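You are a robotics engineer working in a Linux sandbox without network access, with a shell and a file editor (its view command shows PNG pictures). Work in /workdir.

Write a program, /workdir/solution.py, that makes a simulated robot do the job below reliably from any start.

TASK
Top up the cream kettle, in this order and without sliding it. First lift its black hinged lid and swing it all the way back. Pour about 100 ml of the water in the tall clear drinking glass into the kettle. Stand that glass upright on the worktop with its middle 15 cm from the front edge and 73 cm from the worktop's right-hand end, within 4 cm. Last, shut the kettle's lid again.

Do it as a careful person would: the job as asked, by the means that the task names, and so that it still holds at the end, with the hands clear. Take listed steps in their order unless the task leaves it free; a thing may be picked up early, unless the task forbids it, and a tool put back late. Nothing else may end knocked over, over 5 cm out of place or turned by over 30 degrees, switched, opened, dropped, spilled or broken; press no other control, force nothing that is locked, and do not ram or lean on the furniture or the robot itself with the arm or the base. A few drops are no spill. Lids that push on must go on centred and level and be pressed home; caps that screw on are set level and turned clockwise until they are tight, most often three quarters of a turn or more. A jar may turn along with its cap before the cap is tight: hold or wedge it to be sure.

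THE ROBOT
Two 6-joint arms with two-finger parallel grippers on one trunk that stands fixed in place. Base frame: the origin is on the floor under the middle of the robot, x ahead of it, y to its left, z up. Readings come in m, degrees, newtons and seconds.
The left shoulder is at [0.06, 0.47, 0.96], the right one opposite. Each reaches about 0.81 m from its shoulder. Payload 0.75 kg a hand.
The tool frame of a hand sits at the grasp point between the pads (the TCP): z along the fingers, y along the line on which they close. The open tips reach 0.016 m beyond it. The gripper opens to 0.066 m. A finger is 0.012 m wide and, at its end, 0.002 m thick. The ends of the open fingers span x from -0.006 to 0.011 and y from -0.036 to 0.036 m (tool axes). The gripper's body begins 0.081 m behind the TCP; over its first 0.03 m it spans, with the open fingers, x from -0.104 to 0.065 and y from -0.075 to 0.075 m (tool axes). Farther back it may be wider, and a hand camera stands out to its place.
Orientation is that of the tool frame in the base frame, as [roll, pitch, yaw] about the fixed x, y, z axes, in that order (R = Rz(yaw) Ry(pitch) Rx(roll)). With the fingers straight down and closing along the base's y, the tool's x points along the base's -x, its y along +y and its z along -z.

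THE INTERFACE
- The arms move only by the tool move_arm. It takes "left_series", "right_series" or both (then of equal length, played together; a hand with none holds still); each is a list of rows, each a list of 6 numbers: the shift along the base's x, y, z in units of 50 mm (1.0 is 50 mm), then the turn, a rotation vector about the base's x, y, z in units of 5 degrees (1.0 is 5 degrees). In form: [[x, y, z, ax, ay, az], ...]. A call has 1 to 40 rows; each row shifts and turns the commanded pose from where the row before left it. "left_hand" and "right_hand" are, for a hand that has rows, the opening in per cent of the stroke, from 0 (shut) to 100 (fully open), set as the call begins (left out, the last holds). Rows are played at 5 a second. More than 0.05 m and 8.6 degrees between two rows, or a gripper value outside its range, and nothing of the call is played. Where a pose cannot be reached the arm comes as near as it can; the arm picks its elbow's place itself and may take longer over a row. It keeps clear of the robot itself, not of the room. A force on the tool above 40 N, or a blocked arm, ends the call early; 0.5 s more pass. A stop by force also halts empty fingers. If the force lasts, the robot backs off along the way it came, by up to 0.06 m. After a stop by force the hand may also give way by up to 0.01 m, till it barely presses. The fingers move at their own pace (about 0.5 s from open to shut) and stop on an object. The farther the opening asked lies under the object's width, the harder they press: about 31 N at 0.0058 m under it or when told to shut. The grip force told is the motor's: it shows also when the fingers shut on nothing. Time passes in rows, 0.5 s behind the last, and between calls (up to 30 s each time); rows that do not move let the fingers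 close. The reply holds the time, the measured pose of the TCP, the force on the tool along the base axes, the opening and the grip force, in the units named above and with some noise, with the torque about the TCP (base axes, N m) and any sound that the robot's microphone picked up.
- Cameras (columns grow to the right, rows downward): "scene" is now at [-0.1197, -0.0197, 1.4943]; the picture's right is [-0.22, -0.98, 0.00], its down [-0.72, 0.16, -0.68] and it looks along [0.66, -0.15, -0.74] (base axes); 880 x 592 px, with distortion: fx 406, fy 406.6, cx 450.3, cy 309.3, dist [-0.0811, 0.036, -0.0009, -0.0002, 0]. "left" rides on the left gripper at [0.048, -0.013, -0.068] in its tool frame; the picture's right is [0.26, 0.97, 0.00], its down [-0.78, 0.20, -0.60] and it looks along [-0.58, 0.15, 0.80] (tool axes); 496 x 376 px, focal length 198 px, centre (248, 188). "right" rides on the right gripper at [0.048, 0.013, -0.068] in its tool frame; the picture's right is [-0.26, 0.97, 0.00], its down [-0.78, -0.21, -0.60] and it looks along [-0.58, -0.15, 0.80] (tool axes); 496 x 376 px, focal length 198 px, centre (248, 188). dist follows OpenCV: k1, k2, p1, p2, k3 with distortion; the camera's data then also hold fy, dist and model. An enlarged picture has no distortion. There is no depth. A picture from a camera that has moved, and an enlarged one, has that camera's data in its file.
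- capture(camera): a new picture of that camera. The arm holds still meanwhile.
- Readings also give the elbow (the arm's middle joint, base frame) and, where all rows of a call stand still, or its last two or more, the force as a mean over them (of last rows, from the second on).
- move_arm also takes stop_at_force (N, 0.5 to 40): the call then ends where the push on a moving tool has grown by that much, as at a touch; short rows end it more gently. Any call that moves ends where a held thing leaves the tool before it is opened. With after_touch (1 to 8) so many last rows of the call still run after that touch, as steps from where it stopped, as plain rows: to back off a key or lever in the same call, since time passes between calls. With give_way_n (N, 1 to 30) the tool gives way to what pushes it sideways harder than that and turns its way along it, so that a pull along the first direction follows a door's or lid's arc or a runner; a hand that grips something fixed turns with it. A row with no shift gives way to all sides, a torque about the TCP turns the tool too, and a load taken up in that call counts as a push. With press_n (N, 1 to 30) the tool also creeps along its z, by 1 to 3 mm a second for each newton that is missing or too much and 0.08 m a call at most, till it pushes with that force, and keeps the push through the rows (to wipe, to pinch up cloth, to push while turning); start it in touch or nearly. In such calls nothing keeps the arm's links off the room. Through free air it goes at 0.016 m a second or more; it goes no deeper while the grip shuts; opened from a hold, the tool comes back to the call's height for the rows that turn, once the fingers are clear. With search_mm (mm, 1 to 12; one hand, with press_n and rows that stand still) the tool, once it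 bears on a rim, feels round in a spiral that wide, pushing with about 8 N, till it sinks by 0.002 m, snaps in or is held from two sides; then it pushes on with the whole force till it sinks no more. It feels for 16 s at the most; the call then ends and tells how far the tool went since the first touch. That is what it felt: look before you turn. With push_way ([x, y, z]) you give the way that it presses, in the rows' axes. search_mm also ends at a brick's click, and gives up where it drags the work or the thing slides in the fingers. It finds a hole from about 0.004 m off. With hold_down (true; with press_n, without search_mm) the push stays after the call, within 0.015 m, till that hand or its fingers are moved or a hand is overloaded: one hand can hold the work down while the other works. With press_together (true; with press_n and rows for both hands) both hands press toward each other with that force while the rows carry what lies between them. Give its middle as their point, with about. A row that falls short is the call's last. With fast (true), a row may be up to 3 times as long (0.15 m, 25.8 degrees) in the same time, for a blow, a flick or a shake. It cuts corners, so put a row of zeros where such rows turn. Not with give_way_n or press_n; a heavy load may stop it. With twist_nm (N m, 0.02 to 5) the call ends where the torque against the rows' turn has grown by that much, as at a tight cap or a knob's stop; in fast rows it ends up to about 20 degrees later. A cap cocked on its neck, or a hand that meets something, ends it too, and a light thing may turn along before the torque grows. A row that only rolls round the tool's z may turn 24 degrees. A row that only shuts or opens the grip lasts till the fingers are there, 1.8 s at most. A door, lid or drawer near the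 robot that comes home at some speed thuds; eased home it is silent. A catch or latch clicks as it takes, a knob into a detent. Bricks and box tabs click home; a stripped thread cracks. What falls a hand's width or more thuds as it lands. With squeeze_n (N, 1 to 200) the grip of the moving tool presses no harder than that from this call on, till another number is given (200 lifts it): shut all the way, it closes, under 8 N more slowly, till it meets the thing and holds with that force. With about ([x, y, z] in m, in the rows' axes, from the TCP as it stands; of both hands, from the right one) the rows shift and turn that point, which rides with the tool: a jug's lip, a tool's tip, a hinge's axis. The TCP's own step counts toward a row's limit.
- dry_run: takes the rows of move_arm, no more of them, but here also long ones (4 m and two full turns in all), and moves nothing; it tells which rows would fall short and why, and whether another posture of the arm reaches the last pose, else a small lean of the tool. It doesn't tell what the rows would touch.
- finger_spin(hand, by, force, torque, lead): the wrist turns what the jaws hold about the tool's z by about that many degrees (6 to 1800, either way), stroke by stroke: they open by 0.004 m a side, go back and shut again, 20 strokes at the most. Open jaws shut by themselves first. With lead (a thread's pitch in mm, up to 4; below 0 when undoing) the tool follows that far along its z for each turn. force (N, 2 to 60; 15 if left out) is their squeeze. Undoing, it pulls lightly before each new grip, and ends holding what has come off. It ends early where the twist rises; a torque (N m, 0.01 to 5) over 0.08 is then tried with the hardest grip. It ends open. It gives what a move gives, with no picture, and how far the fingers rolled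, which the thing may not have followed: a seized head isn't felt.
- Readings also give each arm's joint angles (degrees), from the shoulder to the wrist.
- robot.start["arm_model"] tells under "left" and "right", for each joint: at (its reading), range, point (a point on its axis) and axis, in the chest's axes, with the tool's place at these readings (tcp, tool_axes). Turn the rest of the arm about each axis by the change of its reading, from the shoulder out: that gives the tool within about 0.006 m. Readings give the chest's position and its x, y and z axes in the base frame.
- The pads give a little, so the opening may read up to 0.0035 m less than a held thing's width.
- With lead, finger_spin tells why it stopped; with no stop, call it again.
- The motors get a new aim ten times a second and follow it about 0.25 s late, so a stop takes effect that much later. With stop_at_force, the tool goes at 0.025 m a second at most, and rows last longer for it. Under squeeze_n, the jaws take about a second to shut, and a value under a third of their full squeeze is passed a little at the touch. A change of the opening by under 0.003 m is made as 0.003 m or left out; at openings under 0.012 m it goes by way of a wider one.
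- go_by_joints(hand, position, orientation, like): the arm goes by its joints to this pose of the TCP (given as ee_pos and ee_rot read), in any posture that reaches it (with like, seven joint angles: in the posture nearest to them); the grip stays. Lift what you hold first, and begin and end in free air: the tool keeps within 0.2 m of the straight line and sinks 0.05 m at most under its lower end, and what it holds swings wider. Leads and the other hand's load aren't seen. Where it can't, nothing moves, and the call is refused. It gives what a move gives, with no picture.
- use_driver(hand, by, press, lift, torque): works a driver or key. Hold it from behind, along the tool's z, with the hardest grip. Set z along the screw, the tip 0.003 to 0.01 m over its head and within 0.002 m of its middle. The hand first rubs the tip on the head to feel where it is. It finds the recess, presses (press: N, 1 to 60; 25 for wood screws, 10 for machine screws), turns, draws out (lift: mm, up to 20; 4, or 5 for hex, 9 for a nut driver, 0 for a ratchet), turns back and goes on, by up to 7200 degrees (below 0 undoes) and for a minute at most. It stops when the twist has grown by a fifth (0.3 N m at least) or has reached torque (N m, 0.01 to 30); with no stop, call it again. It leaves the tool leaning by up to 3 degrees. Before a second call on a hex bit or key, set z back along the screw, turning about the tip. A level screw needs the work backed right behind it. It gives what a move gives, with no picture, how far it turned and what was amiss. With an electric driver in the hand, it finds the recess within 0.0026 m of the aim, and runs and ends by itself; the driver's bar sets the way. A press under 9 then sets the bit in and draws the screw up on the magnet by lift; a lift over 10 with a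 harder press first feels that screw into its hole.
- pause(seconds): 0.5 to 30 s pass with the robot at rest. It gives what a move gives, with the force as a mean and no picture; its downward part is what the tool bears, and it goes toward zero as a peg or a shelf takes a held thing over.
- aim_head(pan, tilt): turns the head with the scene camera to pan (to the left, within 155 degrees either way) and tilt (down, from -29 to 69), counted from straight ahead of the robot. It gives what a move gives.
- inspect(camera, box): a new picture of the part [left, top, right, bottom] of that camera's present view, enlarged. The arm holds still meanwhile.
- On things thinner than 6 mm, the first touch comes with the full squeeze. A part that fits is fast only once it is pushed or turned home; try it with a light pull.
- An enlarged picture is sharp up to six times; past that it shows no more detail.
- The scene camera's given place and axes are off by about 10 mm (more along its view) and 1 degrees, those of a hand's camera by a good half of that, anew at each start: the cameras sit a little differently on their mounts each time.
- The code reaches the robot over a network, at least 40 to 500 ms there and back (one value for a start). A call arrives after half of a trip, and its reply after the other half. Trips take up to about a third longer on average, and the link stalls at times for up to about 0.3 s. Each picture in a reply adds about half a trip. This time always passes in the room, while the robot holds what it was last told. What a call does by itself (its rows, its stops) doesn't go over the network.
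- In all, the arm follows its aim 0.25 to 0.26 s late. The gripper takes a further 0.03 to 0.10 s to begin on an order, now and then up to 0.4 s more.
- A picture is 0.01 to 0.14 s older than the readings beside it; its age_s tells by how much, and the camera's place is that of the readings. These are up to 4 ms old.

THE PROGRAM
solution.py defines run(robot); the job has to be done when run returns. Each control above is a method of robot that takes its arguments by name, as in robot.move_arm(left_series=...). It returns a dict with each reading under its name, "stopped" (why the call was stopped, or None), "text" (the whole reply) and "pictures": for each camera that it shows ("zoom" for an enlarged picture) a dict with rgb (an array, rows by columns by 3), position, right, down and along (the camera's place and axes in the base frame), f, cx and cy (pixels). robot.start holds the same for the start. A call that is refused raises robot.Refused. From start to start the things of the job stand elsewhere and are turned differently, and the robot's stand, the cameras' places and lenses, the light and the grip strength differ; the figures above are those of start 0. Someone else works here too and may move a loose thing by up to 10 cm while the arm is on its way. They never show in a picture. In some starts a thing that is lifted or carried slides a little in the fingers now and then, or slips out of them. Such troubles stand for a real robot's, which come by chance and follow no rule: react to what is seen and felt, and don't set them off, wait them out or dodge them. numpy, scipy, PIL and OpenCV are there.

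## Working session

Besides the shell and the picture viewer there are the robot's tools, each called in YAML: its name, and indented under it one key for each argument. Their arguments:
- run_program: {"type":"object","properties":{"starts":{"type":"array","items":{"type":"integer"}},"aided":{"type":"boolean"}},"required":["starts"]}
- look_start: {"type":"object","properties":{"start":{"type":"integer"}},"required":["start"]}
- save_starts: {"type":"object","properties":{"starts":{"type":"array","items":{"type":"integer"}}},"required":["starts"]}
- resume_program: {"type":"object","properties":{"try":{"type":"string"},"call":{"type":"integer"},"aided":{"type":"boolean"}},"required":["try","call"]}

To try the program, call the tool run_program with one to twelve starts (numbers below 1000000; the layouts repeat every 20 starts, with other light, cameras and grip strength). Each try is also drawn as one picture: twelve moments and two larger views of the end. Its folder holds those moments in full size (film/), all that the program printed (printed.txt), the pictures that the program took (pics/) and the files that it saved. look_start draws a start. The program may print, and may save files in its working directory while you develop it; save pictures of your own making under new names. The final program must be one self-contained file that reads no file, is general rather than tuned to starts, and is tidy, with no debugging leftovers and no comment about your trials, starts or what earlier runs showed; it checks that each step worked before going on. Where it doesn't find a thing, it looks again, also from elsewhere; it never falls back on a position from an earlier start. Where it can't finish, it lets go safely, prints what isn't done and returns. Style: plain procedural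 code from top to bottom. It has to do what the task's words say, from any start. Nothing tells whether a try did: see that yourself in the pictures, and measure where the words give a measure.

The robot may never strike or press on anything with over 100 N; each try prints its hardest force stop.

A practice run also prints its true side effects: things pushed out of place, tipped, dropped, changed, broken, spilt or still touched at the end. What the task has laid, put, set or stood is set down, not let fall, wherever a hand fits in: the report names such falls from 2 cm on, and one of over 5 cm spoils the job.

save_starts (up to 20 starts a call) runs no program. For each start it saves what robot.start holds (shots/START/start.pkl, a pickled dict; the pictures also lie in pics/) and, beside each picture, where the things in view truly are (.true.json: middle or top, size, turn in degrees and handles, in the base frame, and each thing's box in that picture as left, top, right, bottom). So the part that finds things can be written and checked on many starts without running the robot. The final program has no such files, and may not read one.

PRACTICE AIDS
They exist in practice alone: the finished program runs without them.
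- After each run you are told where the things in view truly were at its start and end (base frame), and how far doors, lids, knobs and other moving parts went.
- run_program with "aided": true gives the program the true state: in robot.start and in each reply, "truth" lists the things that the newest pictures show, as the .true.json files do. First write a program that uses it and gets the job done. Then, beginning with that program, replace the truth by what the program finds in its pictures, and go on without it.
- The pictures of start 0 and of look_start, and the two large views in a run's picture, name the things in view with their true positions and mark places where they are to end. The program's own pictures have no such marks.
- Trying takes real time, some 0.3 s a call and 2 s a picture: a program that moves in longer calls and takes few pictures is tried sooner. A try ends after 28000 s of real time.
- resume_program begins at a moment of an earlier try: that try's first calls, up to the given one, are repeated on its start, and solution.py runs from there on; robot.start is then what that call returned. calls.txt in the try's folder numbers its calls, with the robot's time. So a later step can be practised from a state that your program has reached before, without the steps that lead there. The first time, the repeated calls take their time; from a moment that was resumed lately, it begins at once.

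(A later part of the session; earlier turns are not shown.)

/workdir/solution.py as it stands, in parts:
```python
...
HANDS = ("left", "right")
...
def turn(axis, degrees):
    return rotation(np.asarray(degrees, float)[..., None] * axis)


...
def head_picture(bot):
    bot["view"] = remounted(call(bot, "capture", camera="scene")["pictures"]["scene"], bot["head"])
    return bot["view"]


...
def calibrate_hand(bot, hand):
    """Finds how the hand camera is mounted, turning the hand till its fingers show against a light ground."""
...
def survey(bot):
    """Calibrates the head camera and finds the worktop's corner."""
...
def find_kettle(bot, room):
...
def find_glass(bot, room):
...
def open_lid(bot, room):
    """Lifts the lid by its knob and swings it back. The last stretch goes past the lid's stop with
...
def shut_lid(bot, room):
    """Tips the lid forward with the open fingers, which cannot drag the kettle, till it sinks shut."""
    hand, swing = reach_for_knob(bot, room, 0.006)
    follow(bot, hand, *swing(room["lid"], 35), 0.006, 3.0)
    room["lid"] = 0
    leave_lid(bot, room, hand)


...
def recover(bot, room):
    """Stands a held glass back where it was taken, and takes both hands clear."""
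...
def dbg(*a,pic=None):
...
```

```bash
cd /workdir; cat src/c_vision.py src/d_find.py
```

```text
# ---------------------------------------------------------------- fitting outlines to pictures
# A shape is a function of the eye's place in the shape's own frame and of one free measure.
# It returns strokes: points, directions along the outline, directions toward the brighter side,
# which points show, and whether the stroke is a thin dark line instead of an edge.
# A placing is [x, y, z, yaw, lean about x, lean about y, free measure].

def project(cam, P):
    d = np.asarray(P, float) - cam["position"]
    depth = np.maximum(d @ cam["along"], 1e-3)
    x, y = d @ cam["right"] / depth, d @ cam["down"] / depth
    if cam.get("dist") is not None:
        k1, k2, p1, p2, k3 = cam["dist"]
        r2 = np.minimum(x * x + y * y, 2.5)
        s = 1 + k1 * r2 + k2 * r2 ** 2 + k3 * r2 ** 3
        x, y = x * s + 2 * p1 * x * y + p2 * (r2 + 2 * x * x), y * s + p1 * (r2 + 2 * y * y) + 2 * p2 * x * y
    return np.stack([cam["cx"] + cam["f"] * x, cam["cy"] + cam.get("fy", cam["f"]) * y], -1)


def camera_axes(cam):
    return np.stack([cam["right"], cam["down"], cam["along"]], 1)


def with_pose(cam, position, axes):
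    return {**cam, "position": position, "right": axes[:, 0], "down": axes[:, 1], "along": axes[:, 2]}


def pixels_per_metre(cam, P):
    return cam["f"] / max(np.median((P - cam["position"]) @ cam["along"]), 0.02)


def shades(cam, blur, channels=(0, 1, 2)):
    """Log brightness, smoothed, with the masked parts blanked."""
    kept, key = cam.setdefault("shades", {}), (round(blur, 1), *channels)
    if key not in kept:
        image = np.log(cam["rgb"][..., channels].astype(np.float32).mean(2) + 20)
        kept[key] = cv2.GaussianBlur(image, (0, 0), key[0])
        if "mask" in cam:
            kept[key][cam["mask"]] = np.nan
    return kept[key]


def sample(image, uv):
    rows = np.clip(uv, -9, 9999).reshape(-1, uv.shape[-2], 2).astype(np.float32)
    return np.concatenate([cv2.remap(image, rows[k:k + 30000], None, cv2.INTER_LINEAR, borderValue=np.nan)
                           for k in range(0, len(rows), 30000)]).reshape(uv.shape[:-1])


def axes_of(placing):
    return rotation([placing[4], placing[5], 0]) @ turn(Z, placing[3])


def outline(cam, shape, placing):
    """The shape's points in the room and in the picture, their normals there, and their kinds."""
    R = axes_of(placing)
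    strokes = shape((cam["position"] - placing[:3]) @ R, placing[6])
    P, T, N = (np.concatenate([np.broadcast_to(s[k], s[0].shape) for s in strokes]) @ R.T for k in range(3))
    shows, line = (np.concatenate([np.broadcast_to(s[k], len(s[0])) for s in strokes]) for k in (3, 4))
    P = P + placing[:3]
    uv = project(cam, P)
    normal = unit(project(cam, P + 1e-3 * unit(T)) - uv)[:, ::-1] * [-1, 1]
    normal *= np.sign(((project(cam, P + 1e-3 * unit(N)) - uv) * normal).sum(1))[:, None]
    return P, uv, normal, shows, line


def contrast(cam, uv, normal, line, width, scale):
    """How strongly the picture shows the wanted edge or dark line at the pixels uv[..., point, 2]."""
    found = np.zeros(uv.shape[:-1], np.float32)
    if not line.all():
        image, at, step = shades(cam, max(0.7, width / 2)), uv[..., ~line, :], normal[~line] * max(1.0, width)
        found[..., ~line] = sample(image, at + step) - sample(image, at - step)
    if line.any():
        image, at = shades(cam, max(0.6, 0.0005 * scale), [2]), uv[..., line, :]
        step = normal[line] * max(1.8, 0.0025 * scale)
        found[..., line] = np.minimum(sample(image, at + step), sample(image, at - step)) - sample(image, at)
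    return found


def search(cam, shape, placing, shifts, width, cap=0.35):
    """Scores for the shape moved by each of the shifts: each point that should show counts for or
    against it. width is the slack in metres, cap the contrast that counts in full."""
    P, _, normal, shows, line = outline(cam, shape, placing)
    scale = pixels_per_metre(cam, P)
    if not shows.any():
        return np.zeros(len(shifts))
    P, normal, line = P[shows], normal[shows], line[shows]
    scores = []
    for part in np.array_split(shifts, len(shifts) // 8000 + 1):
        found = contrast(cam, project(cam, P + part[:, None]), normal, line, width * scale, scale) / cap
        scores.append((np.clip(np.nan_to_num(found), np.where(line, 0, -1), 1) - 0.4).sum(1))
    return np.concatenate(scores)


def fit(cam, shape, first, expected, spread, reaches):
    """Draws the shape onto the picture's edges, starting from the placing first and held to the
    expected one within the spread. Returns the placing and, for each point that should show,
    whether the picture bears it out (NaN where it is hidden or out of the picture)."""
    x, spread = np.array(first, float), np.asarray(spread, float)
    for reach in reaches:
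        P, uv, normal, shows, line = outline(cam, shape, x)
        scale = pixels_per_metre(cam, P)
        step = max(0.4, reach * scale / 20)
        offsets = np.arange(-20, 21) * step
        found = contrast(cam, uv + offsets[:, None, None] * normal, normal, line, 2 * step, scale)
        shows = shows & np.isfinite(found[20])
        found = np.nan_to_num(found)
        peak = np.clip((found * np.exp(-0.5 * (offsets[:, None] / (16 * step)) ** 2)).argmax(0), 1, 39)
        a, b, c = (found[peak + k, np.arange(len(uv))] for k in (-1, 0, 1))
        shift = offsets[peak] + step * np.clip(0.5 * (a - c) / np.minimum(a - 2 * b + c, -1e-6), -1, 1)
        target = uv + normal * shift[:, None]
        trust = np.clip(b / 0.25, 0, 1) * (b > 0.04) * shows
        slack = max(reach * scale / 4, 0.6)

        def misses(placing):
            return ((outline(cam, shape, placing)[1] - target) * normal).sum(1)

        for _ in range(3):
            miss = misses(x)
            slope = np.stack([(misses(x + 0.01 * d) - miss) * 100 for d in np.diag(spread)], 1)
            weight = trust / (2 * slack * (1 + (miss / slack) ** 2)) ** 2
            x -= spread * np.linalg.solve(slope.T @ (slope * weight[:, None]) + np.eye(len(x)),
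                                          slope.T @ (weight * miss) + (x - expected) / spread)
    return x, np.where(shows, (np.abs(misses(x)) < max(0.001 * scale, 1)) & (trust > 0.25), np.nan)


def share(borne_out):
    """The part of the points in view that the picture bears out; too few in view count as missing."""
    return np.nansum(borne_out) / max(np.isfinite(borne_out).sum(), min(0.4 * len(borne_out), 50))


def shifted(placing, shift):
    return placing + np.r_[shift, 0, 0, 0, 0]


# ---------------------------------------------------------------- shapes

def arc(radius, z, degrees):
    """Points of a level circle, the directions along it and the directions outward."""
    a = np.radians(degrees)
    out = np.stack([np.cos(a), np.sin(a), 0 * a], 1)
    return out * np.reshape(radius, (-1, 1)) + np.reshape(z, (-1, 1)) * Z, np.cross(Z, out), out


def straight(a, b, brighter, count, first=0.05, last=0.95, shows=True):
    a, b = np.array(a), np.array(b)
    return a + (b - a) * np.linspace(first, last, count)[:, None], b - a, np.array(brighter, float), shows, False


def glass_shape(eye, depth):
    """The rim, about the origin, and the water's surface this far below it."""
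    around = np.arange(0, 360, 7.5)
    return [(*arc(RIM_R, 0, around), True, True), (*arc(BORE_R, -depth, around), True, False)]


def rim_shape(eye, _):
    return glass_shape(eye, 0)[:1]


def water_shape(eye, depth):
    return glass_shape(eye, depth)[1:]


def finger_shape(eye, _):
    """The open fingers' edges, about the place that the hand camera should have on its mount."""
    strokes = []
    for s in ([1, 1, 1], [1, -1, 1]):
        top, low = np.array([0.0093, 0.0347, 0.016]) * s, np.array([-0.0006, 0.0333, 0.016]) * s
        strokes += [straight(top, np.multiply([0.0234, 0.061, -0.05], s), X, 16, 0.04, 0.4),
                    straight(low, np.multiply([-0.0231, 0.0393, -0.05], s), np.multiply([-1, -1, 0], s), 16, 0.04, 0.7),
                    straight(top - Y * s * 0.0012, low, np.multiply([0, -1, 1], s), 6, 0.2, 0.8)]
    return [(stroke[0] - [0.0475, 0, -0.0678], *stroke[1:]) for stroke in strokes]


def sight_is_free(P, eye, distance_to):
    way = P[:, None] + np.linspace(0.012, 0.2, 32)[:, None] * unit(eye - P)[:, None]
    return distance_to(way).min(1) > 0


def body_strokes(eye):
    """The cream body's two sides, and the black ring at its foot."""
    toward, away = bearing(eye), np.hypot(eye[0], eye[1])
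    z = np.linspace(0.04, 0.165, 14)
    lean = (0.0819 - 0.112 * eye[2]) / away
    strokes = []
    for s in (1, -1):
        P, _, out = arc(0.0819 - 0.112 * z, z, toward + s * np.degrees(np.arccos(np.clip(lean, -1, 1))) + 0 * z)
        strokes.append((P, Z - 0.112 * out, -out, lean < 0.9, False))
    front, low_enough = np.linspace(-60, 60, 21), eye[2] - 0.01 < 1.6 * (away - 0.07)
    return strokes + [(*arc(0.0785, 0.0145, toward + front)[:2], Z, np.cos(np.radians(front)) > lean + 0.1, False),
                      (*arc(0.0779, 0, toward + front), low_enough, False)]


def dome_strokes(eye):
    """The shut lid's outline: its flat dome behind, the steel band in front, and its straight edge."""
    around, axes = np.linspace(-128, 128, 49), np.array([0.059, 0.009])
    P, T, out = arc(axes[0], 0.198, around)
    N = unit(np.cross(T, eye - P))
    reach = unit(np.c_[(N * out).sum(1), N[:, 2]] * axes) * axes
    dome, band = arc(reach[:, 0], 0.198 + reach[:, 1], around)[0], arc(0.0589, 0.194, around)[0]
    shows, z = sees_into_spout(eye), 0.201 if eye[0] > -0.04 else 0.1955
    return [(np.where(((dome - band) * N).sum(1, keepdims=True) > 0, dome, band), T, N, True, False),
            straight([-0.043, -0.024, z], [-0.043, 0.024, z], X, 10, shows=shows),
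            *(straight([-0.0425, s * 0.032, 0.1995], [-0.0425, s * 0.04, 0.1995], -X, 4, shows=shows and eye[0] > -0.1)
              for s in (1, -1))]


def sees_into_spout(eye):
    return eye[0] < 0.1 * abs(eye[1]) or eye[2] - RIM_Z > np.hypot(eye[0], eye[1])


def spout_and_handle_strokes(eye):
    """The dark inside of the spout, and the handle."""
    strokes = [straight([-0.05, s * 0.026, 0.194], [-0.068, s * 0.0126, 0.194], [-1, s, 0], 10, shows=sees_into_spout(eye))
               for s in (1, -1)]
    bend = np.radians([0, 30, 60, 90])
    x = np.r_[0.072, 0.088, 0.1003 + 0.022 * np.sin(bend), np.linspace(0.123, 0.1263, 6), 0.097 + 0.03 * np.cos(bend)]
    z = np.r_[0.1772, 0.1782, 0.1573 + 0.022 * np.cos(bend), np.linspace(0.145, 0.0834, 6), 0.0711 - 0.03 * np.sin(bend)]
    core = np.stack([x, 0 * x, z], 1)
    T = np.gradient(core, axis=0)
    for s in (1, -1):
        out = s * unit(np.cross(T, eye - core))
        P = core + 0.0111 * out
        shows = sight_is_free(P, eye, lambda Q: to_corner(np.hypot(Q[..., 0], Q[..., 1]) - 0.083 + 0.1 * Q[..., 2],
                                                          Q[..., 2] - 0.204))
        strokes.append((P, T, out, shows, False))
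    return strokes


def lid_edge(radius, z, front):
    """Points round the lid at one height, which is cut straight in front, as for arc."""
    side, half = np.linspace(50, np.degrees(np.arccos(front / radius)) - 2, 14), np.sqrt(radius ** 2 - front ** 2)
    cut = np.broadcast_arrays(*straight([front, -half, z], [front, half, z], -X, 14)[:3])
    return [np.vstack(pair) for pair in zip(arc(radius, z, np.r_[-side, side]), cut)]


def lid_strokes(eye, lid):
    """The lid's own outline when it stands at this angle: its rounded edge, or the plug under it."""
    swing = turn(Y, lid)
    (edge, T, out), plug = lid_edge(0.0565, 0.198, -0.038), lid_edge(0.051, 0.189, -0.034)[0]
    N = unit(np.cross(T, (eye - HINGE) @ swing + HINGE - edge))
    N *= np.sign((N * out).sum(1))[:, None]
    edge = edge + 0.002 * N
    P = np.where(((edge - plug) * N).sum(1, keepdims=True) > 0, edge, plug)
    return [((P - HINGE) @ swing.T + HINGE, T @ swing.T, N @ swing.T, True, False)]


def about_top(strokes):
    return [(stroke[0] - Z * RIM_Z, *stroke[1:]) for stroke in strokes]


def kettle_shape(eye, lid):
    """The kettle about the middle of its mouth, with the lid at this angle."""
    eye = eye + Z * RIM_Z
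    strokes = body_strokes(eye) + spout_and_handle_strokes(eye)
    if lid < 20:
        return about_top(strokes + dome_strokes(eye))
    strokes.append((*arc(MOUTH_R, 0.1945, np.linspace(-128, 128, 49)), True, False))
    strokes = [(P, T, N, shows & sight_is_free(P, eye, lambda Q: to_lid(Q, LID_OPEN) - 0.003), line)
               for P, T, N, shows, line in strokes]
    return about_top(strokes + lid_strokes(eye, lid))


def jug_shape(eye, _):
    """What looks alike however the kettle is turned: its body, and the dark top's near edge."""
    eye = eye + Z * RIM_Z
    return about_top(body_strokes(eye) + [(*arc(0.058, 0.1935, bearing(eye) + np.linspace(-70, 70, 15)), True, False)])


def fittings_shape(eye, lid):
    """What tells how the kettle is turned."""
    eye = eye + Z * RIM_Z
    return about_top(spout_and_handle_strokes(eye) + (lid_strokes(eye, lid) if lid >= 20 else dome_strokes(eye)[1:]))


# ---------------------------------------------------------------- finding things in pictures

def remounted(cam, error):
    """The head camera with the error of its mount, a shift and a turn in its own axes, made good."""
    A = camera_axes(cam)
    return with_pose(cam, cam["position"] + A @ error[:3], A @ rotation(error[3:]))


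def top_view(cam, xs, ys, channels=(0, 1, 2)):
    """The picture as seen from straight above the worktop; rows go along x, columns along y."""
    return sample(shades(cam, 0.6, channels), project(cam, grid(xs, ys, [WORKTOP_Z]).reshape(len(xs), len(ys), 3)))


def worktop_corner(cam):
    """The front edge, a dark band between the orange cupboards and the top, and the right end."""
    xs, ys = np.arange(0.1, 0.55, 0.002), np.arange(-0.3, 0.2, 0.005)
    light = np.ma.median(np.ma.masked_invalid(top_view(cam, xs, ys)), 1)
    orange = np.ma.median(np.ma.masked_invalid(top_view(cam, xs, ys, [0]) - top_view(cam, xs, ys, [2])), 1)
    band = (light[20:] - light[16:-4] + light[:-20] - light[4:-16] + 3 * (orange[:-20] - orange[20:])).filled(0)
    k = band.argmax() + 10
    k += (light[k + 2:k + 22] - light[k:k + 20]).argmax() + 1
    edge = xs[k] - 0.015
    xs, ys = edge + np.arange(0.03, 0.25, 0.004), np.arange(-0.85, -0.3, 0.002)
    light = np.ma.median(np.ma.masked_invalid(top_view(cam, xs, ys)), 0)
    orange = np.ma.median(np.ma.masked_invalid(top_view(cam, xs, ys, [0]) - top_view(cam, xs, ys, [2])), 0)
    step = (light[6:] - light[:-6] + 2 * (orange[6:] - orange[:-6])).filled(0)
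    return (edge, ys[step.argmax() + 3]) if band.max() > 0.4 and step.max() > 0.15 else None


def head_mount_error(cams):
    """The error of the head camera's mount under which its pictures of the worktop agree."""
    xs, ys = np.arange(0.3, 0.7, 0.002), np.arange(-0.55, 0.6, 0.002)
    views = [top_view(cam, xs, ys) for cam in cams]
    grain = [np.uint8(np.clip(128 + 500 * np.nan_to_num(v - cv2.GaussianBlur(v, (0, 0), 4)), 0, 255)) for v in views]
    matches = []
    for i in range(len(cams)):
        both = cv2.erode(np.uint8(np.isfinite(views[i] + views[i - 1])), np.ones((41, 41)), borderValue=0)
        here = cv2.goodFeaturesToTrack(grain[i], 400, 0.002, 10, mask=both)
        if here is not None:
            there, tracked, _ = cv2.calcOpticalFlowPyrLK(grain[i], grain[i - 1], here, None)
            matches.append([(cam, (np.c_[[xs[0], ys[0]] + 0.002 * px[:, 0, ::-1], np.full(len(px), WORKTOP_Z)]
                                   - cam["position"])[tracked[:, 0] > 0] @ camera_axes(cam))
                            for cam, px in ((cams[i], here), (cams[i - 1], there))])

    def misses(error, slack):
        out = [error / spread]
        for (first, a), (second, b) in matches:
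            first, second = remounted(first, error), remounted(second, error)
            ray = a @ camera_axes(first).T
            seen = (first["position"] + ray * (WORKTOP_Z - first["position"][2]) / ray[:, 2:]
                    - second["position"]) @ camera_axes(second)
            out.append((seen[:, :2] / seen[:, 2:] - b[:, :2] / b[:, 2:]).ravel() * second["f"] / slack)
        return np.concatenate(out)

    error, spread = np.zeros(6), np.array([0.01, 0.01, 0.015, 1, 1, 1])
    for slack in (3, 1, 0.4, 0.25):
        error = least_squares(misses, error, loss="cauchy", x_scale=spread, args=(slack,)).x
    return error


def likely_places(cam, room, shape, height, step, count):
    """The best few places on the worktop for a round shape at this height, best first."""
    shifts = grid(np.arange(0.02, 0.4, step), np.arange(-0.06, 0.06, step), [0])
    middles = [np.array([room["edge"], y, WORKTOP_Z + height]) for y in room["end"] + np.arange(0.06, 1.0, 0.12)]
    scores = np.concatenate([search(cam, shape, np.r_[m, 0, 0, 0, 0], shifts, step) for m in middles])
    places = np.concatenate([m + shifts for m in middles])
    found = []
    for _ in range(count):
        found.append(places[scores.argmax()])
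        scores[np.linalg.norm(places - found[-1], axis=1) < 0.04] = -np.inf
    return found


def kettle_in_zoom(cam, top, lid):
    """The kettle's placing near this place of its mouth, and the share of its outline that shows."""
    spread = [0.02, 0.02, 0.004, 10, 0.4, 0.4, 0.01]
    x = np.r_[top, 0, 0, 0, lid]
    x = fit(cam, jug_shape, x, x, spread, (0.012, 0.006, 0.003))[0]
    turns = [np.r_[x[:3], yaw, x[4:]] for yaw in np.arange(-180, 180, 4)]
    x = max(turns, key=lambda t: search(cam, fittings_shape, t, np.zeros((1, 3)), 0.004)[0])
    spread[6] = 8 if lid else 0.01
    x, borne_out = fit(cam, kettle_shape, x, np.r_[top, x[3], 0, 0, lid], spread, (0.012, 0.008, 0.005, 0.003, 0.002))
    return x, share(borne_out)


def around(cam, place, span, step, distances):
    """Shifts within the span across the line of sight to this place, at these distances along it."""
    ahead = unit(place - cam["position"])
    across = unit(np.cross(ahead, Z))
    sideways = np.arange(-span, span + 1e-6, step)
    return grid(sideways, sideways, distances) @ [across, np.cross(ahead, across), ahead]


def without_arms(cam, balls):
    """The enlarged picture with all that is black and lies near these balls masked."""
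    light = cv2.GaussianBlur(cam["rgb"].mean(2).astype(np.float32), (0, 0), 2)
    near = np.zeros(light.shape, np.uint8)
    for middle, radius in balls:
        if (middle - cam["position"]) @ cam["along"] > 0.1:
            reach = (radius + 0.02) * pixels_per_metre(cam, middle[None])
            cv2.circle(near, [int(v) for v in project(cam, middle)], int(reach), 1, -1)
    dark = near * (light < 0.5 * np.percentile(light, 70))
    dark = cv2.dilate(cv2.erode(dark, np.ones((11, 11))), np.ones((23, 23)))
    return {**cam, "mask": dark > 0, "shades": {}}


def rim_in_zoom(cam, expected, span, lean):
    """The placing of a glass whose rim lies within the span of the expected one, and leans from it
    by about so many degrees; and the share of the rim that shows. The picture says little of its distance."""
    shifts = around(cam, expected[:3], span, 0.001, [0])
    x = shifted(expected, shifts[search(cam, rim_shape, expected, shifts, 0.001).argmax()])
    x, borne_out = fit(cam, rim_shape, x, x, [0.0015] * 3 + [1, lean, lean, 1], (0.003, 0.002, 0.0015, 0.001))
    return x, share(borne_out)


def water_in_zoom(cam, x, lean, depths):
    """How far below the rim of the upright glass x the water lies, and the share of its edge that shows."""
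    across = unit(np.cross(x[:3] - cam["position"], Z))
    down = -axes_of(x)[:, 2]
    shifts = grid(np.linspace(-0.002, 0.002, 9) * lean, np.arange(*depths, 0.001)) @ [across, down]
    x = np.r_[x[:6], 0]
    x[6] = shifts[search(cam, water_shape, x, shifts, 0.001, 0.2).argmax()] @ down
    x, borne_out = fit(cam, glass_shape, x, x, [0.003] * 3 + [1, lean, lean, 0.05], (0.004, 0.003, 0.002, 0.001))
    return x, share(np.split(borne_out, 2)[1])


def glass_from_hand(cam, expected, span, lean):
    """The same from a hand camera, for a glass whose water level is known. Either ring is sought
    first, and then the other for every lean that the glass may seem to have."""
    shifts = around(cam, expected[:3], span, 0.0015, np.linspace(-span, span, 11))
    leans = grid(*[np.linspace(-2.4, 2.4, 21) * lean] * 2, [0])
    sways = np.cross(np.radians(leans), axes_of(expected)[:, 2]) * expected[6]
    fits = []
    for first, second, way in ((rim_shape, water_shape, -1), (water_shape, rim_shape, 1)):
        x = shifted(expected, shifts[search(cam, first, expected, shifts, 0.0015, 0.25).argmax()])
        x = fit(cam, first, x, expected, [span] * 3 + [0.01, 0.01, 0.01, 1e-4], (0.003, 0.002))[0]
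        k = (search(cam, second, x, way * sways, 0.0015, 0.25) - ((leans / lean) ** 2).sum(1) / 2).argmax()
        x = x + np.r_[sways[k] * (way > 0), 0, leans[k, :2], 0]
        x, borne_out = fit(cam, glass_shape, x, expected, [span] * 3 + [1, lean, lean, 0.002], (0.004, 0.003, 0.002, 0.001))
        fits.append((x, *(share(half) for half in np.split(borne_out, 2))))
    return max(fits, key=lambda f: f[1] + f[2])


def nominal_mount(hand):
    """Where the hand camera should sit in the tool frame, and its axes there."""
    side = INWARD[hand]
    right = unit([-0.2588 * side, 0.9659, 0])
    along = unit([-0.5760, -0.1543 * side, 0.8027])
    along = unit(along - right * (along @ right))
    return np.array([0.0475, 0.0131 * side, -0.0678]), np.stack([right, np.cross(along, right), along], 1)


def hand_mount(hand, picture):
    """The hand camera's true place and axes in the tool frame, from the open fingers in its
    picture, and the share of their edges that bears this out."""
    place, axes = nominal_mount(hand)
    cam = with_pose({**picture, "shades": {}}, place, axes)
    expected = np.r_[place * [1, 0, 1], 0, 0, 0, 0]
    shifts = grid(*[np.arange(-0.024, 0.0241, 0.002)] * 3)
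    x = shifted(expected, shifts[search(cam, finger_shape, expected, shifts, 0.002, 0.6).argmax()])
    x, borne_out = fit(cam, finger_shape, x, expected, [0.005] * 3 + [0.4] * 4, (0.004, 0.002, 0.001))
    return expected[:3] + axes_of(x).T @ (place - x[:3]), axes_of(x).T @ axes, share(borne_out)


def from_hand(hand, picture, mount):
    """A hand camera's picture with its true mount, and with the open fingers masked."""
    place, axes = nominal_mount(hand)
    R = camera_axes(picture) @ axes.T
    tcp = picture["position"] - R @ place
    cam = with_pose(picture, tcp + R @ mount[0], R @ mount[1])
    finger = np.array([[.0115, .0347, .018], [-.002, .032, .018], [-.025, .037, -.05], [-.02, .09, -.05],
                       [.03, .07, -.045], [.021, .048, -.02]])
    mask = np.zeros(picture["rgb"].shape[:2], np.uint8)
    for s in (1, -1):
        cv2.fillPoly(mask, [np.int32(project(cam, tcp + finger * [1, s, 1] @ R.T))], 1)
    return {**cam, "mask": mask > 0, "shades": {}}


def kettle_from_hand(cam, expected):
    """The kettle's placing as a hand camera sees it, and the share of its outline that shows."""
    shifts = grid(*[np.arange(-0.03, 0.0301, 0.003)] * 3)
    x = shifted(expected, shifts[search(cam, kettle_shape, expected, shifts, 0.003).argmax()])
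    x, borne_out = fit(cam, kettle_shape, x, expected, [0.02] * 3 + [3.5] * 3 + [0.01], (0.012, 0.008, 0.005, 0.003, 0.002))
    return x, share(borne_out)
```

```bash
cd /workdir; cat dev/x_lid.py; cat dev/lib.py; cat dev/sheet.py; ls runs | tail -30; ls dev
```

```text
def open2(bot, room, V):
    hand, swing = reach_for_knob(bot, room, 0)
    set_grip(bot, hand, 0, V['s1'])
    w = [width(bot, hand)]
    follow(bot, hand, *swing(0, V['mid']), 0.01, 3.5)
    w.append(width(bot, hand))
    st = play(bot, hand, *swing(V['mid'], V['end']), V['speed'], V['rate'], squeeze_n=V['s2'])
    w.append(width(bot, hand))
    dbg('swung', hand, w, st, bot['now'][hand + '_grasp_force'], bot['heard'], pic=(call(bot, "capture", camera=hand)["pictures"][hand], None, None))
    set_grip(bot, hand, 100)
    room["lid"] = LID_OPEN
    leave_lid(bot, room, hand)
def run(robot):
    bot = {"robot": robot, "now": robot.start, "heard": [], "head": np.zeros(6), "grip": None, "play": {hand: np.zeros(6) for hand in HANDS}}
    room = survey(bot); bot["mount"] = {hand: calibrate_hand(bot, hand) for hand in HANDS}
    find_kettle(bot, room); find_glass(bot, room)
    dice = np.random.default_rng(int(abs(room['yaw']) * 1000))
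    for i in dice.permutation(len(VARIANTS)):
        V = VARIANTS[i]
        try:
            for what in ('open', 'shut'):
                k0, y0 = room['kettle'], room['yaw']
                if what == 'open': open2(bot, room, V)
                elif room['lid']: shut_lid(bot, room)
                find_kettle(bot, room)
                dbg('RESULT', i, what, 'lid', room['lid'], 'moved', np.linalg.norm(room['kettle'] - k0) * 1000, room['yaw'] - y0)
        except Trouble as t:
            dbg('TROUBLE', i, t, pic=(head_picture(bot), None, None))
            try: recover(bot, room); find_kettle(bot, room)
            except Trouble as t: dbg('TROUBLE2', t); return
    for hand in HANDS:
        fold(bot, room, hand)
        for _ in range(3):
            wanted = folded(np.r_[0, 0, 0, dice.uniform(-150, 150), dice.choice([-1, 1]) * dice.uniform(25, 100), dice.uniform(-160, 160)])
            try:
                go_by_joints(bot, hand, wanted); how = 'direct'
            except robot.Refused:
                how = 'via'
                try:
                    for q in (folded(joints(bot, hand)), wanted):
                        go_by_joints(bot, hand, np.r_[q[:4], 8 * np.sign(q[4]), q[5]]); how += str((joints(bot, hand) - np.r_[q[:4], 8 * np.sign(q[4]), q[5]]).round()[3:])
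                    go_by_joints(bot, hand, wanted)
                except robot.Refused as e:
                    how += ' REFUSED ' + str(e)
            dbg('WRIST', hand, how, wanted[3:].round(), (joints(bot, hand) - wanted).round())
VARIANTS = [dict(s1=4, mid=74, s2=1, end=90, speed=.003, rate=2), dict(s1=4, mid=12, s2=1.5, end=92, speed=.008, rate=3), dict(s1=2, mid=12, s2=1, end=92, speed=.008, rate=3)]
import sys,json,time,glob,os,pickle
from PIL import Image
for _f in sorted(glob.glob('/workdir/src/[a-e]_*.py')): exec(compile(open(_f).read(),_f,'exec'))
np.set_printoptions(suppress=True,precision=4,linewidth=200)
def load(path):
    path=path.replace('.png','').replace('.json','')
    p=json.load(open(path+'.json'))
    for k in ('position','right','down','along','dist'):
        if k in p: p[k]=np.array(p[k],float)
    p['rgb']=np.array(Image.open(path+'.png').convert('RGB'))
    return p
def show(cam,shape,x,ok=None,im=None,crop=None,size=1.3):
    if im is None: im=np.clip(255*(cam['rgb']/255)**0.7,0,255).astype(np.uint8)
    P,uv,n,shows,line=outline(cam,shape,x)
    for k,a in enumerate(uv):
        if not shows[k] or not np.all(np.abs(a)<5000): continue
        c=(255,255,0) if ok is None else (0,0,255) if np.isnan(ok[k]) else (0,255,0) if ok[k] else (255,0,0)
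        cv2.circle(im,tuple(np.round(a*16).astype(int)),int(size*16),c,-1,cv2.LINE_AA,4)
    if crop:
        c=(uv.min(0)+uv.max(0))/2; h=(uv.max(0)-uv.min(0)).max()*crop/2
        im=cv2.warpAffine(im,np.array([[200/h,0,200-c[0]*200/h],[0,200/h,200-c[1]*200/h]]),(400,400))
    return im
def tile(ims,cols,w,labels=None):
    ims=[cv2.resize(i,(w,int(i.shape[0]*w/i.shape[1])),interpolation=cv2.INTER_AREA) for i in ims]; h=max(i.shape[0] for i in ims)
    W=np.zeros((h*((len(ims)+cols-1)//cols),w*cols,3),np.uint8)
    for k,i in enumerate(ims):
        if labels: cv2.putText(i,str(labels[k]),(3,14),0,.45,(255,255,0),1,cv2.LINE_AA)
        W[(k//cols)*h:(k//cols)*h+i.shape[0],(k%cols)*w:(k%cols+1)*w]=i
    Image.fromarray(W).save('/workdir/pics/z.png')
def room_of(T):
    g=lambda n:[t for t in T if t['name']==n][0]
    top=g('deep worktop')['top']
    return dict(kettle=np.r_[g('kettle lid')['centre'][:2],.91]-.004*turn(Z,g('kettle')['yaw'])[:,0],yaw=g('kettle')['yaw'],glass=np.r_[g('tall glass')['centre'][:2],.91],edge=top[0]-.38,end=top[1]-.7,lid=0)
def true_room(s): return room_of(json.load(open(f'/workdir/shots/{s%20}/pics/000_scene.true.json'))['things'])
def dbg(*a,pic=None): print('   ',*[round(float(v),2) if isinstance(v,(float,np.floating)) else v for v in a])
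import sys,glob
from PIL import Image, ImageDraw
# usage: sheet.py cols width files...
cols=int(sys.argv[1]); w=int(sys.argv[2]); fs=sys.argv[3:]
ims=[Image.open(f).convert('RGB') for f in fs]
ims=[im.resize((w,int(im.height*w/im.width)),Image.LANCZOS) for im in ims]
h=max(im.height for im in ims)
W=Image.new('RGB',(cols*w,h*((len(ims)+cols-1)//cols)))
for i,im in enumerate(ims):
    ImageDraw.Draw(im).text((3,3),'/'.join(fs[i].split('/')[-3::2]),fill=(255,255,0))
    W.paste(im,((i%cols)*w,(i//cols)*h))
W.save('/workdir/pics/z.png')
008_start7
009_start0
010_start0
010_start1
011_start0
011_start1
012_start0
012_start1
012_start2
013_start1
013_start2
014_start20
014_start22
014_start23
014_start26
014_start28
014_start32
014_start33
014_start36
015_start0
016_start40
016_start42
016_start43
016_start46
016_start49
016_start51
016_start52
016_start53
016_start55
016_start57
a1.py
a10.py
a11.py
a12.py
a13.py
a14.py
a15.py
a16.py
a17.py
a18.py
a19.py
a2.py
a3.py
a4.py
a5.py
a6.py
a7.py
a8.py
a9.py
a_fric.py
base.py
e1.py
e2.py
e3.py
f1.py
f2.py
g1.py
k1.py
k2.py
k3.py
lib.py
mk.sh
ov.py
p1.py
p2.py
p3.py
p4.py
p5.py
plan.py
sheet.py
t_chain.py
t_lay.py
t_lid.py
t_marg.py
t_p3.py
t_plan.py
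t_relay.py
vis.py
w1.py
w2.py
x_fric.py
x_lid.py
x_side.py
```

```bash
cd /workdir; cat > dev/x_lid.py <<'EOF'

def run(robot):
    bot = {"robot": robot, "now": robot.start, "heard": [], "head": np.zeros(6), "grip": None, "play": {hand: np.zeros(6) for hand in HANDS}}
    room = survey(bot); bot["mount"] = {hand: calibrate_hand(bot, hand) for hand in HANDS}
    find_kettle(bot, room); find_glass(bot, room)
    dice = np.random.default_rng(int(abs(room['yaw']) * 1000))
    for i in dice.permutation(len(VARIANTS)):
        V = VARIANTS[i]
        try:
            k0, y0 = room['kettle'], room['yaw']
            for what in ('open', 'shut'):
                if what == 'open': open_lid(bot, room, V)
                elif room['lid']: shut_lid(bot, room)
                find_kettle(bot, room)
                dbg('RESULT', i, what, 'lid', room['lid'], 'moved', ((room['kettle'] - k0) @ turn(Z, y0) * 1000).round(1)[:2], room['yaw'] - y0)
        except Trouble as t:
            dbg('TROUBLE', i, t, pic=(head_picture(bot), None, None))
            try: recover(bot, room); find_kettle(bot, room)
            except Trouble as t: dbg('TROUBLE2', t); return
VARIANTS = [dict(end=81, squeeze=4), dict(end=80, squeeze=2.5)]
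EOF
cat src/[a-z]_*.py dev/x_lid.py > solution.py; python3 -m py_compile solution.py
```

```text
(no output)
```

run_program:
  starts: [60,63,66,72,73,75,77,69]

```text
start 60: the program ran to its end; ended at 48 s after 31 calls; force stops 0; side effects: none; picture: runs/017_start60/film.png
truly, at the start (base frame, m): kettle lid middle [0.438, -0.089, 1.109], turned to -0.0 degrees (shut 0.0, open 82.0); tall glass middle [0.45, -0.25, 0.985], turned -62.0 degrees; kettle middle [0.449, -0.063, 1.008], turned 68.0 degrees; deep worktop top [0.67, 0.12, 0.91], turned -90.0 degrees; dirty teaspoon middle [0.6, 0.34, 0.917], turned -78.0 degrees
truly, at the end (base frame, m): kettle lid middle [0.438, -0.089, 1.109], turned to -0.0 degrees (shut 0.0, open 82.0); tall glass middle [0.45, -0.25, 0.985], turned -62.0 degrees; kettle middle [0.449, -0.063, 1.008], turned 68.0 degrees; deep worktop top [0.67, 0.12, 0.91], turned -90.0 degrees
truly, parts that move: kettle lid turns from 0 (shut) to 82 (open) degrees: -0 at the start, -0 to -0 on the way, -0 at the end

start 63: the program ran to its end; ended at 60 s after 42 calls; force stops 0; side effects: none; picture: runs/017_start63/film.png
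truly, at the start (base frame, m): kettle lid middle [0.498, -0.052, 1.109], turned to -0.0 degrees (shut 0.0, open 82.0); tall glass middle [0.461, -0.372, 0.985], turned -24.0 degrees; kettle middle [0.471, -0.059, 1.008], turned -165.0 degrees; deep worktop top [0.72, 0.12, 0.91], turned -90.0 degrees
truly, at the end (base frame, m): kettle lid middle [0.498, -0.052, 1.109], turned to -0.0 degrees (shut 0.0, open 82.0); tall glass middle [0.461, -0.372, 0.985], turned -24.0 degrees; kettle middle [0.471, -0.059, 1.008], turned -165.0 degrees; deep worktop top [0.72, 0.12, 0.91], turned -90.0 degrees
truly, parts that move: kettle lid turns from 0 (shut) to 82 (open) degrees: -0 at the start, -0 to -0 on the way, -0 at the end; kettle switch turns from 0 (shut) to 14 (open) degrees: -0 at the start, -0 to -0 on the way, -0 at the end; tea drawer slides from 0 (shut) to 400 (open) mm: 0 at the start, 0 to 0 on the way, 0 at the end

start 66: the program ran to its end; ended at 46 s after 31 calls; force stops 0; side effects: none; picture: runs/017_start66/film.png
truly, at the start (base frame, m): kettle lid middle [0.473, -0.065, 1.109], turned to -0.0 degrees (shut 0.0, open 82.0); tall glass middle [0.509, -0.27, 0.985], turned 173.0 degrees; kettle middle [0.499, -0.056, 1.008], turned 21.0 degrees; deep worktop top [0.72, 0.12, 0.91], turned -90.0 degrees
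truly, at the end (base frame, m): kettle lid middle [0.473, -0.065, 1.109], turned to -0.0 degrees (shut 0.0, open 82.0); tall glass middle [0.509, -0.27, 0.985], turned 173.0 degrees; kettle middle [0.499, -0.056, 1.008], turned 21.0 degrees; deep worktop top [0.72, 0.12, 0.91], turned -90.0 degrees
truly, parts that move: kettle lid turns from 0 (shut) to 82 (open) degrees: -0 at the start, -0 to -0 on the way, -0 at the end

start 72: the program ran to its end; ended at 53 s after 31 calls; force stops 0; side effects: none; picture: runs/017_start72/film.png
truly, at the start (base frame, m): kettle lid middle [0.486, -0.086, 1.109], turned to -0.0 degrees (shut 0.0, open 82.0); tall glass middle [0.527, -0.349, 0.985], turned 56.0 degrees; kettle middle [0.492, -0.058, 1.008], turned 79.0 degrees; deep worktop top [0.72, 0.12, 0.91], turned -90.0 degrees
truly, at the end (base frame, m): kettle lid middle [0.486, -0.086, 1.109], turned to -0.0 degrees (shut 0.0, open 82.0); tall glass middle [0.527, -0.349, 0.985], turned 56.0 degrees; kettle middle [0.492, -0.058, 1.008], turned 79.0 degrees; deep worktop top [0.72, 0.12, 0.91], turned -90.0 degrees
truly, parts that move: kettle lid turns from 0 (shut) to 82 (open) degrees: -0 at the start, -0 to -0 on the way, -0 at the end

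start 73: the program ran to its end; ended at 204 s after 105 calls; force stops 0; side effects: none; picture: runs/017_start73/film.png
truly, at the start (base frame, m): kettle lid middle [0.451, 0.044, 1.109], turned to -0.0 degrees (shut 0.0, open 82.0); tall glass middle [0.413, -0.167, 0.985], turned 175.0 degrees; kettle middle [0.425, 0.033, 1.008], turned -156.0 degrees; deep worktop top [0.62, 0.17, 0.91], turned -90.0 degrees; dirty teaspoon middle [0.55, 0.39, 0.917], turned -78.0 degrees; dirty cereal bowl middle [0.652, 0.532, 0.95], turned -90.0 degrees; kettle switch middle [0.364, 0.112, 0.932], turned to -0.0 degrees (shut 0.0, open 14.0); dirty side plate middle [0.655, 0.535, 0.92], turned -50.0 degrees; dirty mug middle [0.665, 0.375, 0.957], turned -140.0 degrees; cutlery drawer middle [0.443, 0.584, 0.748], slid to 0.0 (shut 0.0, open 0.4); dish towel middle [0.645, -0.322, 0.914], its own corners [[0.511, -0.16, 0.913], [0.521, -0.494, 0.913], [0.779, -0.483, 0.913], [0.767, -0.149, 0.914]], 99% lying open
truly, at the end (base frame, m): kettle lid middle [0.452, 0.046, 1.109], turned to -0.0 degrees (shut 0.0, open 82.0); tall glass middle [0.413, -0.167, 0.985], turned 175.0 degrees; kettle middle [0.426, 0.035, 1.008], turned -155.0 degrees; deep worktop top [0.62, 0.17, 0.91], turned -90.0 degrees; dirty cereal bowl middle [0.652, 0.532, 0.95], turned -90.0 degrees; dirty teaspoon middle [0.55, 0.39, 0.917], turned -78.0 degrees; dish towel middle [0.645, -0.322, 0.914], its own corners [[0.511, -0.16, 0.913], [0.521, -0.494, 0.913], [0.779, -0.483, 0.913], [0.767, -0.149, 0.914]], 99% lying open
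truly, parts that move: kettle lid turns from 0 (shut) to 82 (open) degrees: -0 at the start, -0 to 82 on the way, -0 at the end; kettle switch turns from 0 (shut) to 14 (open) degrees: -0 at the start, -0 to -0 on the way, 0 at the end; cutlery drawer slides from 0 (shut) to 400 (open) mm: 0 at the start, 0 to 0 on the way, 0 at the end; tea drawer slides from 0 (shut) to 400 (open) mm: 0 at the start, 0 to 0 on the way, 0 at the end

start 75: the program ran to its end; ended at 52 s after 31 calls; force stops 0; side effects: none; picture: runs/017_start75/film.png
truly, at the start (base frame, m): kettle lid middle [0.529, -0.014, 1.109], turned to -0.0 degrees (shut 0.0, open 82.0); tall glass middle [0.431, -0.24, 0.985], turned -126.0 degrees; kettle middle [0.522, 0.013, 1.008], turned 104.0 degrees; deep worktop top [0.72, 0.17, 0.91], turned -90.0 degrees; dirty teaspoon middle [0.65, 0.39, 0.917], turned -78.0 degrees
truly, at the end (base frame, m): kettle lid middle [0.529, -0.014, 1.109], turned to -0.0 degrees (shut 0.0, open 82.0); tall glass middle [0.431, -0.24, 0.985], turned -126.0 degrees; kettle middle [0.522, 0.013, 1.008], turned 104.0 degrees; deep worktop top [0.72, 0.17, 0.91], turned -90.0 degrees
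truly, parts that move: kettle lid turns from 0 (shut) to 82 (open) degrees: -0 at the start, -0 to -0 on the way, -0 at the end; kettle switch turns from 0 (shut) to 14 (open) degrees: -0 at the start, -0 to -0 on the way, -0 at the end

start 77: the program ran to its end; ended at 102 s after 63 calls; force stops 0; side effects: none; picture: runs/017_start77/film.png
truly, at the start (base frame, m): kettle lid middle [0.551, -0.072, 1.109], turned to -0.0 degrees (shut 0.0, open 82.0); tall glass middle [0.479, -0.24, 0.985], turned -89.0 degrees; kettle middle [0.532, -0.052, 1.008], turned 135.0 degrees; deep worktop top [0.72, 0.12, 0.91], turned -90.0 degrees
truly, at the end (base frame, m): kettle lid middle [0.544, -0.075, 1.109], turned to -0.0 degrees (shut 0.0, open 82.0); tall glass middle [0.479, -0.24, 0.985], turned -89.0 degrees; kettle middle [0.523, -0.056, 1.008], turned 139.0 degrees; deep worktop top [0.72, 0.12, 0.91], turned -90.0 degrees
truly, parts that move: kettle lid turns from 0 (shut) to 82 (open) degrees: -0 at the start, -0 to 67 on the way, -0 at the end; kettle switch turns from 0 (shut) to 14 (open) degrees: -0 at the start, -0 to -0 on the way, 0 at the end; tea drawer slides from 0 (shut) to 400 (open) mm: 0 at the start, 0 to 0 on the way, 0 at the end

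start 69: the program ran to its end; ended at 41 s after 31 calls; force stops 0; side effects: none; picture: runs/017_start69/film.png
truly, at the start (base frame, m): kettle lid middle [0.352, -0.121, 1.109], turned to -0.0 degrees (shut 0.0, open 82.0); tall glass middle [0.337, -0.304, 0.985], turned 91.0 degrees; kettle middle [0.379, -0.113, 1.008], turned 19.0 degrees; deep worktop top [0.62, 0.12, 0.91], turned -90.0 degrees; dirty teaspoon middle [0.55, 0.34, 0.917], turned -78.0 degrees; dirty cereal bowl middle [0.652, 0.482, 0.95], turned -90.0 degrees; dirty side plate middle [0.655, 0.485, 0.92], turned -50.0 degrees; dish towel middle [0.645, -0.372, 0.914], its own corners [[0.511, -0.21, 0.913], [0.521, -0.544, 0.913], [0.779, -0.533, 0.913], [0.767, -0.199, 0.914]], 99% lying open; cutlery drawer middle [0.443, 0.534, 0.748], slid to 0.0 (shut 0.0, open 0.4); dirty mug middle [0.665, 0.325, 0.957], turned -140.0 degrees
truly, at the end (base frame, m): kettle lid middle [0.352, -0.121, 1.109], turned to -0.0 degrees (shut 0.0, open 82.0); tall glass middle [0.337, -0.304, 0.985], turned 91.0 degrees; kettle middle [0.379, -0.113, 1.008], turned 19.0 degrees; deep worktop top [0.62, 0.12, 0.91], turned -90.0 degrees; dish towel middle [0.645, -0.372, 0.914], its own corners [[0.511, -0.21, 0.913], [0.521, -0.544, 0.913], [0.779, -0.533, 0.913], [0.767, -0.199, 0.914]], 99% lying open
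truly, parts that move: kettle lid turns from 0 (shut) to 82 (open) degrees: -0 at the start, -0 to -0 on the way, -0 at the end; cutlery drawer slides from 0 (shut) to 400 (open) mm: 0 at the start, 0 to 0 on the way, 0 at the end
```

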